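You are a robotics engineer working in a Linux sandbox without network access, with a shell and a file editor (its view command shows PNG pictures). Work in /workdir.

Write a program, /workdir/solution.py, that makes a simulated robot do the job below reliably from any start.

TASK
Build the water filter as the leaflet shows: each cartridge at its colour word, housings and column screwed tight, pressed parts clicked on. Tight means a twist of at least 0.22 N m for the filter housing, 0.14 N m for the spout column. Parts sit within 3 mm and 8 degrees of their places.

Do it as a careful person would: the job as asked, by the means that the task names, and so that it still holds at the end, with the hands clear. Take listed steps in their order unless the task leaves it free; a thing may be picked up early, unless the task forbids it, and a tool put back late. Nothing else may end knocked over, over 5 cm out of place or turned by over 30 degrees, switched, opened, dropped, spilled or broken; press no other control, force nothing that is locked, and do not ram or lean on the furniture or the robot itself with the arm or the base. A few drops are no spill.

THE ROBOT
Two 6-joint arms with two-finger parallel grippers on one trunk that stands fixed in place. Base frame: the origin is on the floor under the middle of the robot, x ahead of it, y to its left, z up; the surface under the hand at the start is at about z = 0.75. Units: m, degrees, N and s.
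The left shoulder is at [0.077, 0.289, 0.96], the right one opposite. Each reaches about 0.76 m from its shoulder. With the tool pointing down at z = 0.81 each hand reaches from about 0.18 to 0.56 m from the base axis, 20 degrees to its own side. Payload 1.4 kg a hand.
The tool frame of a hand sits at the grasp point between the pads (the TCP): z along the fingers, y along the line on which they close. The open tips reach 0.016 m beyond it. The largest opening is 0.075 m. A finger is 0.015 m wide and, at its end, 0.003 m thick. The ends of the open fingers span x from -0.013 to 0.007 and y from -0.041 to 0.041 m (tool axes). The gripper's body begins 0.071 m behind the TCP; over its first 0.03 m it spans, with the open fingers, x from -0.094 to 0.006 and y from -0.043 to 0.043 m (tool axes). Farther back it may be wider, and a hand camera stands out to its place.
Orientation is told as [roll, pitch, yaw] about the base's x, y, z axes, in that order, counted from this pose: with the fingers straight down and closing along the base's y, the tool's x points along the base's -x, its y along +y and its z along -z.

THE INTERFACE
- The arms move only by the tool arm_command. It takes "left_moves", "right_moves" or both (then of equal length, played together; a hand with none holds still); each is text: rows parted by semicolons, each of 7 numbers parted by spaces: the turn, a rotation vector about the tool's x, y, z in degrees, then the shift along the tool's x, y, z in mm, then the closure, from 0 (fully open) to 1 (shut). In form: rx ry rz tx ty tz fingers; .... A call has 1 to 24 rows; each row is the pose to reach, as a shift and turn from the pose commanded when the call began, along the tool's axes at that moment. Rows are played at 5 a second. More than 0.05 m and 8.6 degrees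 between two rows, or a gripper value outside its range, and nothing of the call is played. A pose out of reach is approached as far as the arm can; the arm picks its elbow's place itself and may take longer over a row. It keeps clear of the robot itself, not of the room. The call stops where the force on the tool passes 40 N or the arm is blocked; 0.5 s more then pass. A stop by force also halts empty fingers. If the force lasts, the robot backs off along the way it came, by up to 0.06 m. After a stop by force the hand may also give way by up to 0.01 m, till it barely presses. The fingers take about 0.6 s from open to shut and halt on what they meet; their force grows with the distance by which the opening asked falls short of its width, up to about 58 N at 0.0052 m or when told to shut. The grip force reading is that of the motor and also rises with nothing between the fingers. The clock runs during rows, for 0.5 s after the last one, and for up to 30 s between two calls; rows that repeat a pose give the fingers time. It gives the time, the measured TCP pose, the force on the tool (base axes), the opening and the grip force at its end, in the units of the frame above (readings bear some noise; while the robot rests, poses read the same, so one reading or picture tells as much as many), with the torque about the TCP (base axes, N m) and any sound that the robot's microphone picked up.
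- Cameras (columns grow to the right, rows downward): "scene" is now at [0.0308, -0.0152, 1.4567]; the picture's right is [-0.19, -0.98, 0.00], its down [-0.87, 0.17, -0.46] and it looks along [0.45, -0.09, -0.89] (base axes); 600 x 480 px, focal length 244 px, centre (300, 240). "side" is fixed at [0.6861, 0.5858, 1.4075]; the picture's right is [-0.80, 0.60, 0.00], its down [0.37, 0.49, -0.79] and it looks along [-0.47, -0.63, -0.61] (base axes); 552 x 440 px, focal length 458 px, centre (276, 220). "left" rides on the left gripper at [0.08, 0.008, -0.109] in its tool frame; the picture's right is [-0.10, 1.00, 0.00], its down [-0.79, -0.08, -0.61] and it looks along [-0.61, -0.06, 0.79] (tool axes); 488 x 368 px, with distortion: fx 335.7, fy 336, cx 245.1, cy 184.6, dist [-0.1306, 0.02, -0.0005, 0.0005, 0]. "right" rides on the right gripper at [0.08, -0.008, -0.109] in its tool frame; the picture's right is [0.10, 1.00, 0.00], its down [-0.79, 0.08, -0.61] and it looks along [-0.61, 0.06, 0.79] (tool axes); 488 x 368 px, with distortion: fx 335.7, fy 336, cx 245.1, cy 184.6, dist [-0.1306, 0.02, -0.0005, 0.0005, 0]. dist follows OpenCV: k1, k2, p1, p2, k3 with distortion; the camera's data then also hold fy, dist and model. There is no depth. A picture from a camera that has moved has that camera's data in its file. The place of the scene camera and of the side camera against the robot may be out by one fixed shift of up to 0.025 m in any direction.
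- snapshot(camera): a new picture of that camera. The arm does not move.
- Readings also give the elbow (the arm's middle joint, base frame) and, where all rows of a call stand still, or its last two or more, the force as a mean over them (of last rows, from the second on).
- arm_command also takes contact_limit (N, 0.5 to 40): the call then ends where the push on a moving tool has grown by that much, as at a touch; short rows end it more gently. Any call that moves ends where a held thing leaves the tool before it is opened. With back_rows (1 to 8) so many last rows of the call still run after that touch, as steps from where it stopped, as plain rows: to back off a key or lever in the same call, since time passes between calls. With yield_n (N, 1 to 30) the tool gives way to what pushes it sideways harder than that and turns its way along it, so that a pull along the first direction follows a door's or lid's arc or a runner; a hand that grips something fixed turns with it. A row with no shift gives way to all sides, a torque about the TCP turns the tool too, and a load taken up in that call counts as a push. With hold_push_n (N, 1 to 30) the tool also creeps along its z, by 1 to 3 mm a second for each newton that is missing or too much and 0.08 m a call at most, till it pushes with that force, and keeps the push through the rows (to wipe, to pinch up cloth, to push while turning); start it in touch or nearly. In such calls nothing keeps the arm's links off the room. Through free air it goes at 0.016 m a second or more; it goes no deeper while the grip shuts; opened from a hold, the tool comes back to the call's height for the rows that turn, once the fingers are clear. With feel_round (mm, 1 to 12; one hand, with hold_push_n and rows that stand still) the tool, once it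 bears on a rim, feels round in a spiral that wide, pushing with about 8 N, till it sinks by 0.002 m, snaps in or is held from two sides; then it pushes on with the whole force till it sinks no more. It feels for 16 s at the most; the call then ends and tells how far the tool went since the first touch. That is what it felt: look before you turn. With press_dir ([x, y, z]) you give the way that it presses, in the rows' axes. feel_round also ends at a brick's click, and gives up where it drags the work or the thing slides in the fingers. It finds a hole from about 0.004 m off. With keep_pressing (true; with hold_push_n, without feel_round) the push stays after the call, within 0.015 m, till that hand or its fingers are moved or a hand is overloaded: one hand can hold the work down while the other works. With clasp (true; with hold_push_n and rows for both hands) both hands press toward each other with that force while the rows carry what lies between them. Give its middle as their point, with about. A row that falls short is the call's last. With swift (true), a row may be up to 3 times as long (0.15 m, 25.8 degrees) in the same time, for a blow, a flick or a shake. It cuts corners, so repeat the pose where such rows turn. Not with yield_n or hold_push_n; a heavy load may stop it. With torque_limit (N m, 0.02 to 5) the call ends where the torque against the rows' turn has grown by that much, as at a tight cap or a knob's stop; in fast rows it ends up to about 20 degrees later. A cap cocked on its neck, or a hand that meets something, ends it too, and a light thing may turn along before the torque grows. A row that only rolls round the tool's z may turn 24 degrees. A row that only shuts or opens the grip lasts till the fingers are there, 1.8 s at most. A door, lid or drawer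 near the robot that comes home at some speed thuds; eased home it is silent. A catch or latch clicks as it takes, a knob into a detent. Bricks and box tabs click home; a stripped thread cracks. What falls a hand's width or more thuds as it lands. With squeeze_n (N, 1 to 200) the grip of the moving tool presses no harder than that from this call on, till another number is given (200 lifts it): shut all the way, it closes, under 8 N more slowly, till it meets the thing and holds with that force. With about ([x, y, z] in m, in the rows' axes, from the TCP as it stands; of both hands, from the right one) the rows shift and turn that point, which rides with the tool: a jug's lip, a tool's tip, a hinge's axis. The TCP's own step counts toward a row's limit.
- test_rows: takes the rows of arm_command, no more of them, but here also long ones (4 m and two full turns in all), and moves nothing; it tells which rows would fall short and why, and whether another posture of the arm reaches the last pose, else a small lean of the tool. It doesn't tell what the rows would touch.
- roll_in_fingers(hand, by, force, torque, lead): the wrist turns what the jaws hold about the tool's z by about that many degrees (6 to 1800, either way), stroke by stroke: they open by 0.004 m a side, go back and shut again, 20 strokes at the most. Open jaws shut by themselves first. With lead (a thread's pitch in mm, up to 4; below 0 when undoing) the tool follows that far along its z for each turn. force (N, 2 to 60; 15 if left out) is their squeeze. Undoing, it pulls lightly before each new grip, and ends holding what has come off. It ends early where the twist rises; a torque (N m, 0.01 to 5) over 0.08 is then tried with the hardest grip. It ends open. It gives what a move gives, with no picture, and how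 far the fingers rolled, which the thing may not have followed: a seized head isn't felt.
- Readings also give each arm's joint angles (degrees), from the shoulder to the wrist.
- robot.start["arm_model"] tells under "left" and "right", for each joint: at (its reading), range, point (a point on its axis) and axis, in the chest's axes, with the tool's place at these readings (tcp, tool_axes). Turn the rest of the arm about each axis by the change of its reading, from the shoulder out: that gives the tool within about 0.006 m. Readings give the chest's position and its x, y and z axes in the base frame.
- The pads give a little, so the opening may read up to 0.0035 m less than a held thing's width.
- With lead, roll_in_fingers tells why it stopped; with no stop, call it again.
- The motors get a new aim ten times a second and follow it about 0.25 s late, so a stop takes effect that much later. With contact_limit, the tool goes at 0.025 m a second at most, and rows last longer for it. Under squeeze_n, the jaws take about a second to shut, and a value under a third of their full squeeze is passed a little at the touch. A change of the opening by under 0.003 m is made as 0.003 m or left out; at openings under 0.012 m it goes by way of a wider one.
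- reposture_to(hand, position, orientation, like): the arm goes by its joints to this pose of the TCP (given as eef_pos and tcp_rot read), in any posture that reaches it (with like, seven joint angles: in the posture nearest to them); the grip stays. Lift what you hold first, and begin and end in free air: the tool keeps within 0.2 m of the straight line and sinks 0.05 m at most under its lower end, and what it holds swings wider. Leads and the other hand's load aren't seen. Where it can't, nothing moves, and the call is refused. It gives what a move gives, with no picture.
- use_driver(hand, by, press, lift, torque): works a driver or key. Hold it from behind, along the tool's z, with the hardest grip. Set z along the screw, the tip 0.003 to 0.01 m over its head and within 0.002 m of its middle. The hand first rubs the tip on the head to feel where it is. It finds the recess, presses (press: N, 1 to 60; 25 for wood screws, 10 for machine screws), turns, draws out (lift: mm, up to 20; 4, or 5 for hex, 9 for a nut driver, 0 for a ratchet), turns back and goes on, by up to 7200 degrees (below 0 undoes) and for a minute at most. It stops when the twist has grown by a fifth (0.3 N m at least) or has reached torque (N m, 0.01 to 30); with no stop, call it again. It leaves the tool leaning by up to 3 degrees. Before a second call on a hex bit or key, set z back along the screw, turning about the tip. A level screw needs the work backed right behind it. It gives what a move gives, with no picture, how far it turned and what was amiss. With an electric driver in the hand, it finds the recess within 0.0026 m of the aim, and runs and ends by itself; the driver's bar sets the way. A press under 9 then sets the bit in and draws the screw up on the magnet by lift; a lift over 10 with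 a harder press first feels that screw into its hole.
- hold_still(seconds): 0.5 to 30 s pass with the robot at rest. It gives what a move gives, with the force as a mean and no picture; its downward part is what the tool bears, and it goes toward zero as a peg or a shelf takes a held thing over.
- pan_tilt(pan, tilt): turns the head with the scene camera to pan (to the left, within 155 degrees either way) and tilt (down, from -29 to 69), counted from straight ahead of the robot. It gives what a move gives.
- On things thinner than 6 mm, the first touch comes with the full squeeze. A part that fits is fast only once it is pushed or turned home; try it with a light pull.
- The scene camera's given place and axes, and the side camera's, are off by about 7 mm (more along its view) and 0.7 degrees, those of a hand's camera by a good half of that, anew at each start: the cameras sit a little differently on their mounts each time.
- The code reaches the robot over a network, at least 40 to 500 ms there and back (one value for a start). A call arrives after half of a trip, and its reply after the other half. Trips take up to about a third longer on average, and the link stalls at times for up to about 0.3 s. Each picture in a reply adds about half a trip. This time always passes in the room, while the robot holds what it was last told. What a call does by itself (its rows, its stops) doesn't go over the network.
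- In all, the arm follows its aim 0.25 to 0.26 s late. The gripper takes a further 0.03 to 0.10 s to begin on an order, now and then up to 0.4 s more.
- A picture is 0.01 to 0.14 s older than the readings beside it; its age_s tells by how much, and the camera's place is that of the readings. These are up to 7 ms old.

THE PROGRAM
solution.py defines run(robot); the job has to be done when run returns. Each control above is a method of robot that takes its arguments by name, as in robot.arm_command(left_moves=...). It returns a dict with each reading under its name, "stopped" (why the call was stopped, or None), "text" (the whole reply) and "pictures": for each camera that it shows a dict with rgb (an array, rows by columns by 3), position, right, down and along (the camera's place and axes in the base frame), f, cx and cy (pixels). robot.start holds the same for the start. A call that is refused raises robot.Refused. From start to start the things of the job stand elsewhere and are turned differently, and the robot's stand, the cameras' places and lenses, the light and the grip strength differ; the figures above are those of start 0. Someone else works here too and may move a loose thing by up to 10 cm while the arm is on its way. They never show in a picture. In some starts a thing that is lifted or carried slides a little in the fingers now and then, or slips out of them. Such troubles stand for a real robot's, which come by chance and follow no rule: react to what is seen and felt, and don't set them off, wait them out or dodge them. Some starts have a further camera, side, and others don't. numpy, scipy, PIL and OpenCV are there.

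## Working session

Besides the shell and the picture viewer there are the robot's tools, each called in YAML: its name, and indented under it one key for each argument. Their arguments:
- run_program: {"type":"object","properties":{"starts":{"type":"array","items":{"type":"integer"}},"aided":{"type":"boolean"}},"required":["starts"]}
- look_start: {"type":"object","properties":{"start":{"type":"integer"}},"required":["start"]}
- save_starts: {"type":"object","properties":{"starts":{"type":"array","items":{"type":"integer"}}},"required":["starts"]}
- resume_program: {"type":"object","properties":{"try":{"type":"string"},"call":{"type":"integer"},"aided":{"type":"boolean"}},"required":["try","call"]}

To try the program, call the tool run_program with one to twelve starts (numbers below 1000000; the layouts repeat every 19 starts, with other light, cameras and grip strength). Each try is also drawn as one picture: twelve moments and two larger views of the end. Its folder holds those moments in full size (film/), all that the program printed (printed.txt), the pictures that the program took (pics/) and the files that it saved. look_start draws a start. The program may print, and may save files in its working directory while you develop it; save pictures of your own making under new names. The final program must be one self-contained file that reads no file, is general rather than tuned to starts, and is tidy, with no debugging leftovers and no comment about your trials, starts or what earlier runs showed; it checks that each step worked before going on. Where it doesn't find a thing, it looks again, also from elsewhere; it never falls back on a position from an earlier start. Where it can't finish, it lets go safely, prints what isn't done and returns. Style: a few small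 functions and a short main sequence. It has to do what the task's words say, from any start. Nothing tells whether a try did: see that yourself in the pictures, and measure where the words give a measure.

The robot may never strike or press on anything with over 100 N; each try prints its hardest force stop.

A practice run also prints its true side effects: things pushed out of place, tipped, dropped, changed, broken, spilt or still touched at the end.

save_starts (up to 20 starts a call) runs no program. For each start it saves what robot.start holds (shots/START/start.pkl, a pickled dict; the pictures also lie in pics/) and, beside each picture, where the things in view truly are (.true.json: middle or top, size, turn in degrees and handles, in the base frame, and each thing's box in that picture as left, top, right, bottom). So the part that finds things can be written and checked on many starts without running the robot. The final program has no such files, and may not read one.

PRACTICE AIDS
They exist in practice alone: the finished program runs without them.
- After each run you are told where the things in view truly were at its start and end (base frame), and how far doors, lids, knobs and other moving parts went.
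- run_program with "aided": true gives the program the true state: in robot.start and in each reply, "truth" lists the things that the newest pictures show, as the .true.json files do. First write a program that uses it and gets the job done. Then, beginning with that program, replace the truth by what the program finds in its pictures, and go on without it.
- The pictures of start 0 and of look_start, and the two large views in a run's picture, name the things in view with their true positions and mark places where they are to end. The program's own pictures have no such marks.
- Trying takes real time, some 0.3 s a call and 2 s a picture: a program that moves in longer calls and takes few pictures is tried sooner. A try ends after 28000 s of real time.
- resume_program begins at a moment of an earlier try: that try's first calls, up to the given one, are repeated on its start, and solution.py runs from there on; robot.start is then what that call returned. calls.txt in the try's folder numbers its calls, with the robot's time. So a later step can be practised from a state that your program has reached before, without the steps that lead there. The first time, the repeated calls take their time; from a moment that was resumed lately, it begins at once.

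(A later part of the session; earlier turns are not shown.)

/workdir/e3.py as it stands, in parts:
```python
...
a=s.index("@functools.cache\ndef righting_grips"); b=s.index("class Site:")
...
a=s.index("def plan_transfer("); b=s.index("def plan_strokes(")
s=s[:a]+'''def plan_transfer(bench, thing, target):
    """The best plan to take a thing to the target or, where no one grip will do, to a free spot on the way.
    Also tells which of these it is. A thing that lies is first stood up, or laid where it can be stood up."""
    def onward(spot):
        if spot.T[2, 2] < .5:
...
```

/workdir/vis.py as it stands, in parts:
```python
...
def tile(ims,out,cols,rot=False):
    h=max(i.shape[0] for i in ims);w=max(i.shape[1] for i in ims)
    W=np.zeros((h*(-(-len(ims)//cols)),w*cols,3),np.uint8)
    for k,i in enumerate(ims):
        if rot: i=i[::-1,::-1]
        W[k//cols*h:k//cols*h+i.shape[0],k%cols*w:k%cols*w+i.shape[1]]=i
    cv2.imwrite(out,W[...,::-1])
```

View /workdir/v/a.png

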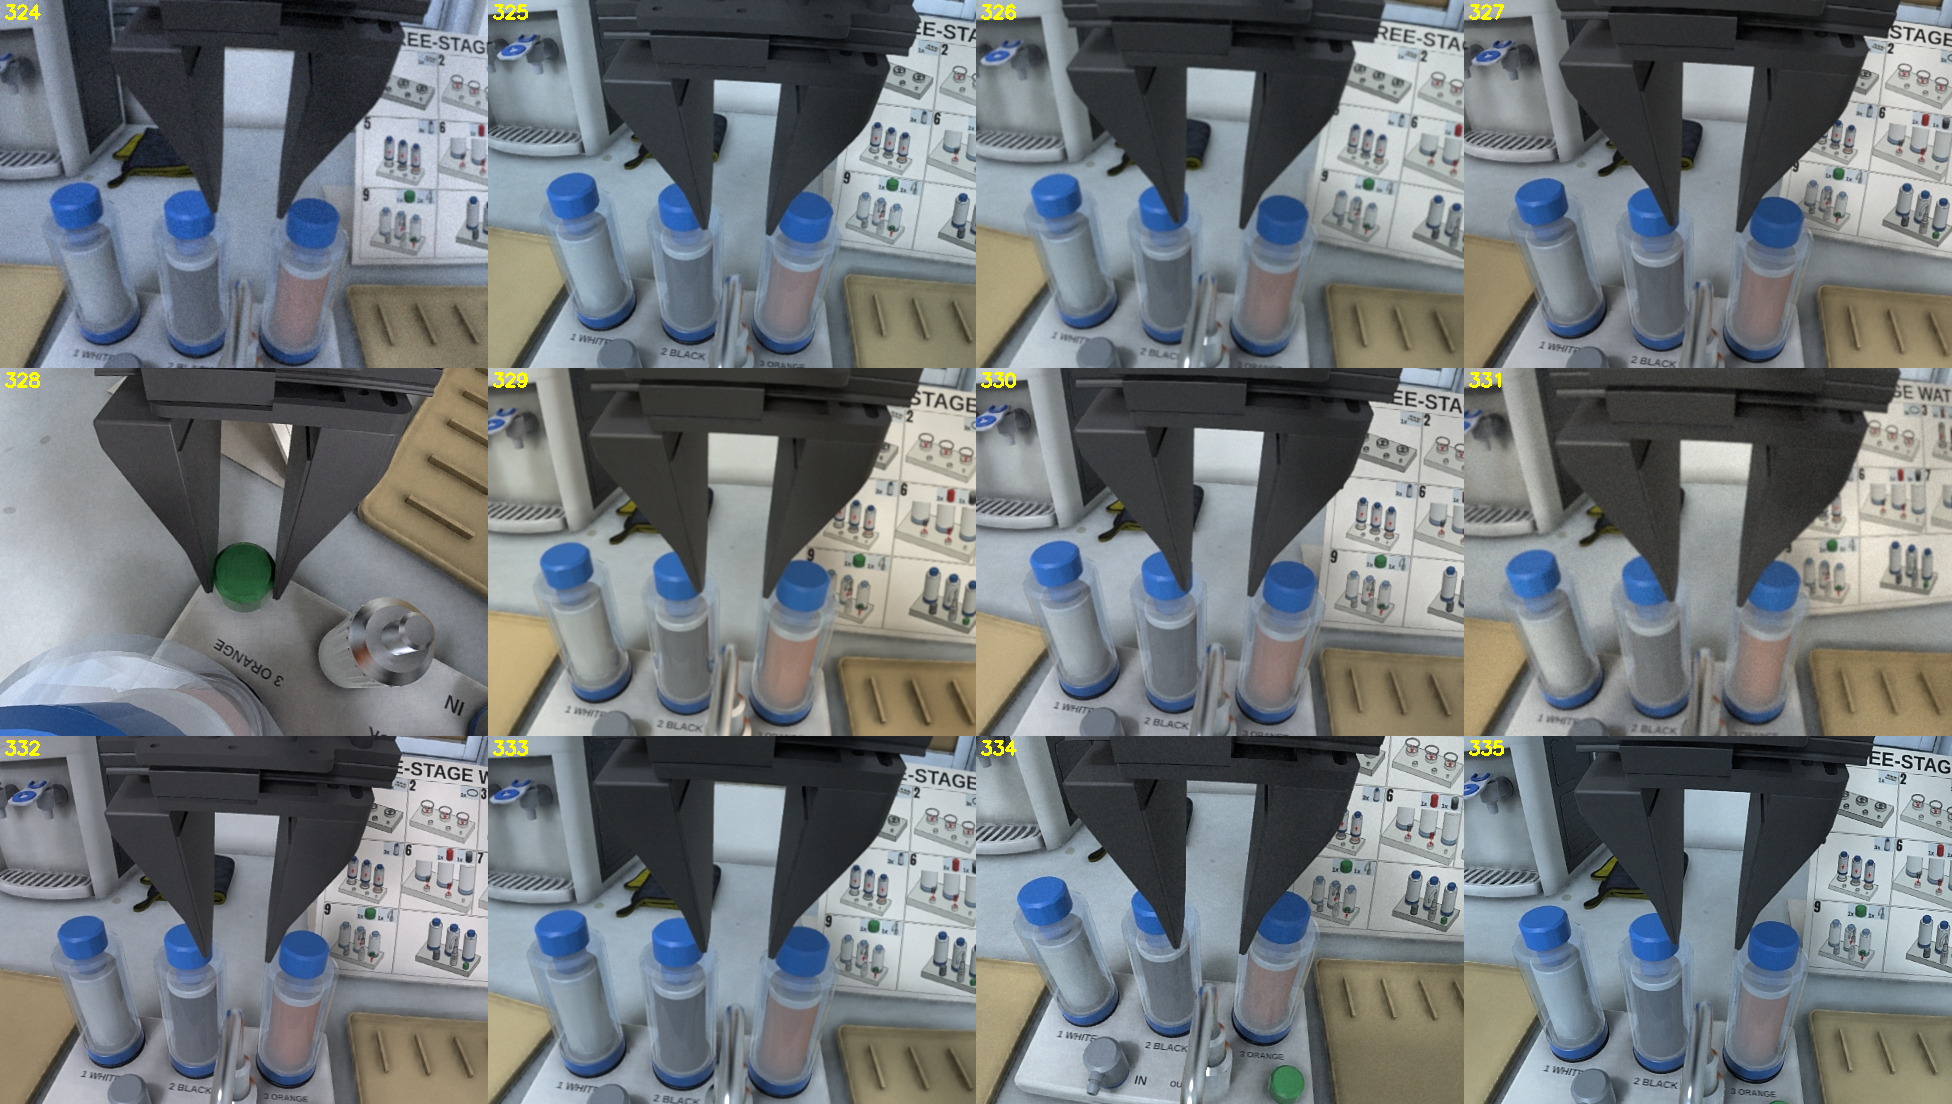

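```bash
cd /workdir && ls runs/040_start328/pics/*.png | sed 's/.*\///' | sort -n | tail -8; tail -25 runs/040_start328/calls.txt | cut -c1-200; python3 - <<'EOF'
import glob,numpy as np,cv2
from PIL import Image
from vis import tile
ims=[]
for d in sorted(glob.glob('runs/040_*')):
    f=sorted(glob.glob(d+'/film/*.png'))[-1];im=np.array(Image.open(f).convert('RGB'));print(im.shape)
    im=np.ascontiguousarray(im);cv2.putText(im,d[-3:],(4,18),0,.6,(255,255,0),2);ims.append(im)
tile(ims,'v/a.png',4)
EOF
```

```text
1133_right.png
1138_right.png
1155_right.png
1158_right.png
1161_right.png
1164_right.png
1167_right.png
1180_right.png
1089 2364.2 s snapshot
1090 2366.9 s arm_command
1091 2368.3 s arm_command
1092 2368.4 s snapshot
1093 2370.6 s arm_command
1094 2372.4 s arm_command
1095 2372.5 s snapshot
1096 2380.1 s arm_command
1097 2381.6 s arm_command
1098 2381.7 s snapshot
1099 2385.9 s arm_command
1100 2388.1 s arm_command
1101 2389.7 s arm_command
1102 2390.9 s arm_command
1103 2392.3 s arm_command
1104 2393.7 s arm_command
1105 2395.1 s arm_command
1106 2396.6 s arm_command
1107 2398.2 s arm_command
1108 2399.2 s arm_command
1109 2400.3 s arm_command
1110 2402.5 s arm_command
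1111 2402.6 s snapshot
1112 2408.9 s arm_command
1113 2409.9 s arm_command
(400, 640, 3)
(400, 640, 3)
(400, 640, 3)
(400, 640, 3)
(400, 640, 3)
(400, 640, 3)
(400, 640, 3)
(400, 640, 3)
(400, 640, 3)
(400, 640, 3)
(400, 640, 3)
(400, 640, 3)
```

View /workdir/runs/040_start328/film.png

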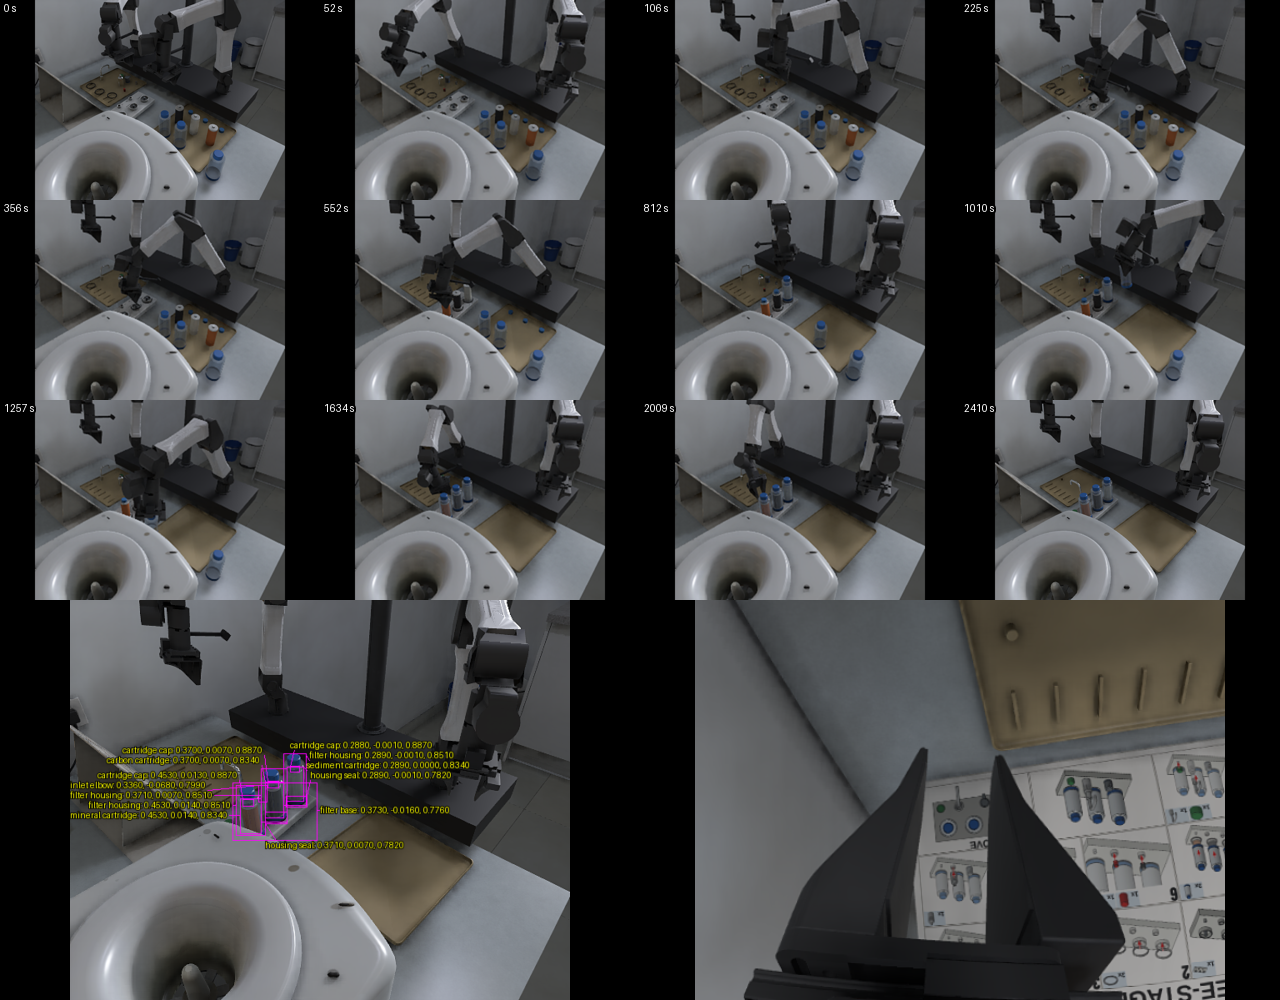

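View /workdir/v/a.png

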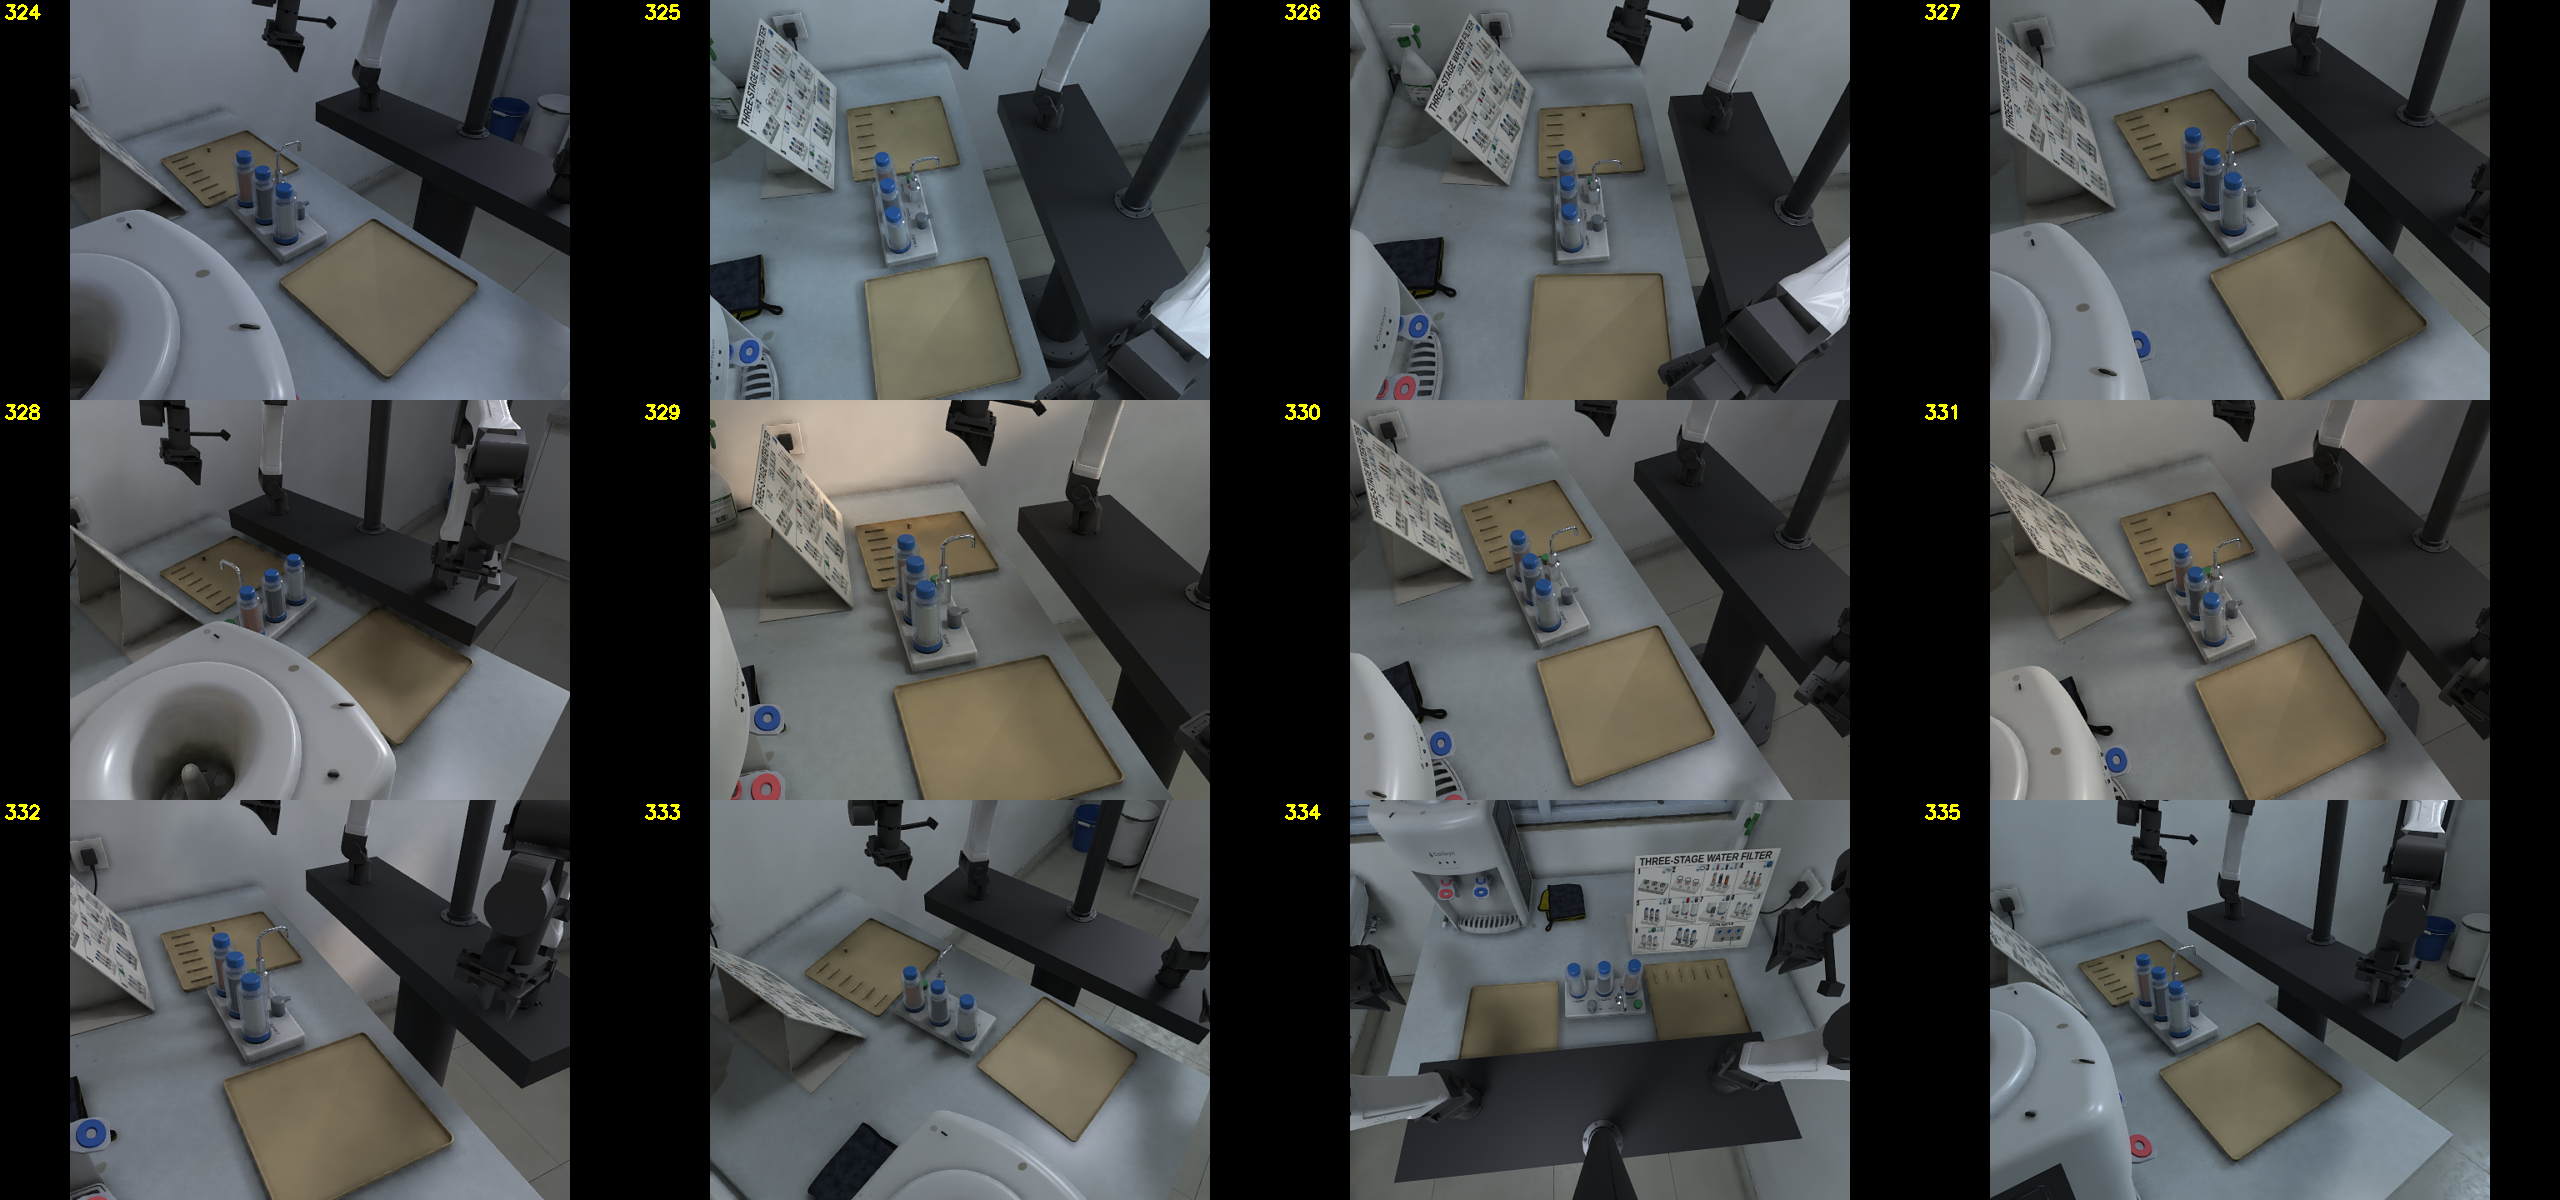

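```bash
cd /workdir && cat pm.py; ls runs/040_start328/pics/*.png | sed 's/.*\///' | sort -n | tr '\n' ' '; head -5 runs/040_start328/calls.txt
```

```text
import sys,glob,cv2,numpy as np
from PIL import Image
from vis import tile
run,a,b=sys.argv[1],int(sys.argv[2]),int(sys.argv[3]);cols=int(sys.argv[4]);s=float(sys.argv[5]);box=eval(sys.argv[6]) if len(sys.argv)>6 else None
F=sorted(glob.glob(f'runs/{run}/pics/*.png'))[a:b or None];ims=[]
for f in F:
    im=np.array(Image.open(f).convert('RGB'))[::-1,::-1]
    if box: im=im[box[1]:box[3],box[0]:box[2]]
    im=np.clip(im*200./np.percentile(im,97),0,255).astype(np.uint8);im=cv2.resize(im,None,fx=s,fy=s,interpolation=cv2.INTER_CUBIC);cv2.putText(im,f.split('/')[-1][:-4],(4,18),0,.6,(255,255,0),2);ims.append(im)
tile(ims,'v/a.png',cols)
000_left.png 000_right.png 000_scene.png 000_side.png 003_right.png 007_right.png 009_right.png 012_right.png 014_right.png 018_right.png 020_right.png 023_right.png 027_right.png 029_right.png 032_right.png 035_right.png 037_right.png 040_right.png 044_right.png 047_right.png 049_right.png 052_right.png 056_left.png 058_left.png 060_left.png 063_left.png 065_left.png 069_left.png 071_left.png 074_left.png 078_left.png 080_left.png 083_left.png 085_left.png 088_left.png 092_left.png 094_left.png 096_left.png 099_left.png 103_right.png 110_right.png 112_right.png 118_right.png 128_left.png 132_right.png 138_right.png 144_right.png 157_right.png 161_right.png 171_left.png 179_left.png 187_left.png 199_left.png 202_right.png 210_right.png 215_right.png 227_left.png 235_left.png 238_left.png 241_left.png 243_left.png 252_left.png 254_left.png 257_left.png 260_left.png 262_left.png 272_left.png 274_left.png 277_left.png 280_left.png 284_left.png 286_left.png 288_left.png 292_left.png 297_left.png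 304_left.png 313_left.png 315_left.png 319_left.png 323_left.png 332_left.png 334_left.png 338_left.png 343_left.png 351_left.png 356_left.png 359_left.png 364_left.png 382_left.png 384_left.png 387_left.png 390_left.png 392_left.png 394_left.png 397_left.png 399_left.png 401_left.png 403_left.png 405_left.png 409_left.png 411_left.png 428_right.png 467_right.png 471_left.png 474_left.png 477_left.png 479_left.png 481_left.png 483_left.png 485_left.png 487_left.png 490_left.png 492_left.png 495_left.png 497_left.png 499_left.png 501_left.png 504_left.png 507_left.png 512_left.png 514_left.png 516_left.png 519_left.png 522_left.png 524_left.png 526_left.png 528_left.png 530_left.png 532_left.png 535_left.png 537_left.png 539_left.png 544_left.png 550_left.png 553_left.png 556_left.png 558_left.png 561_left.png 563_left.png 565_left.png 568_left.png 570_left.png 572_left.png 574_left.png 576_left.png 580_left.png 582_left.png 584_left.png 586_left.png 589_left.png 605_right.png 640_right.png 643_left.png 646_left.png 649_left.png 652_left.png 654_left.png 656_left.png 658_left.png 660_left.png 663_left.png 666_left.png 668_left.png 683_right.png 725_right.png 727_right.png 730_right.png 736_right.png 745_right.png 747_right.png 750_right.png 754_right.png 763_right.png 765_right.png 768_right.png 772_right.png 779_right.png 782_right.png 786_right.png 799_right.png 801_right.png 804_right.png 808_right.png 810_right.png 814_right.png 819_right.png 825_right.png 829_right.png 835_right.png 840_right.png 844_right.png 850_right.png 854_right.png 859_right.png 864_right.png 868_right.png 872_right.png 877_right.png 883_right.png 890_right.png 896_right.png 911_right.png 965_right.png 968_right.png 971_right.png 975_right.png 1038_right.png 1103_right.png 1113_left.png 1116_left.png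 1122_left.png 1130_right.png 1133_right.png 1138_right.png 1155_right.png 1158_right.png 1161_right.png 1164_right.png 1167_right.png 1180_right.png 1 2.9 s arm_command
2 4.9 s arm_command
3 5.0 s snapshot
4 15.8 s arm_command
5 15.8 s snapshot
```

```bash
cd /workdir && sed -i "s#F=sorted(glob.glob(f'runs/{run}/pics/\*.png'))#F=sorted(glob.glob(f'runs/{run}/pics/*.png'),key=lambda f:int(f.split('/')[-1].split('_')[0]))#" pm.py && python3 pm.py 040_start328 -36 0 6 .66
```

```text
(no output)
```

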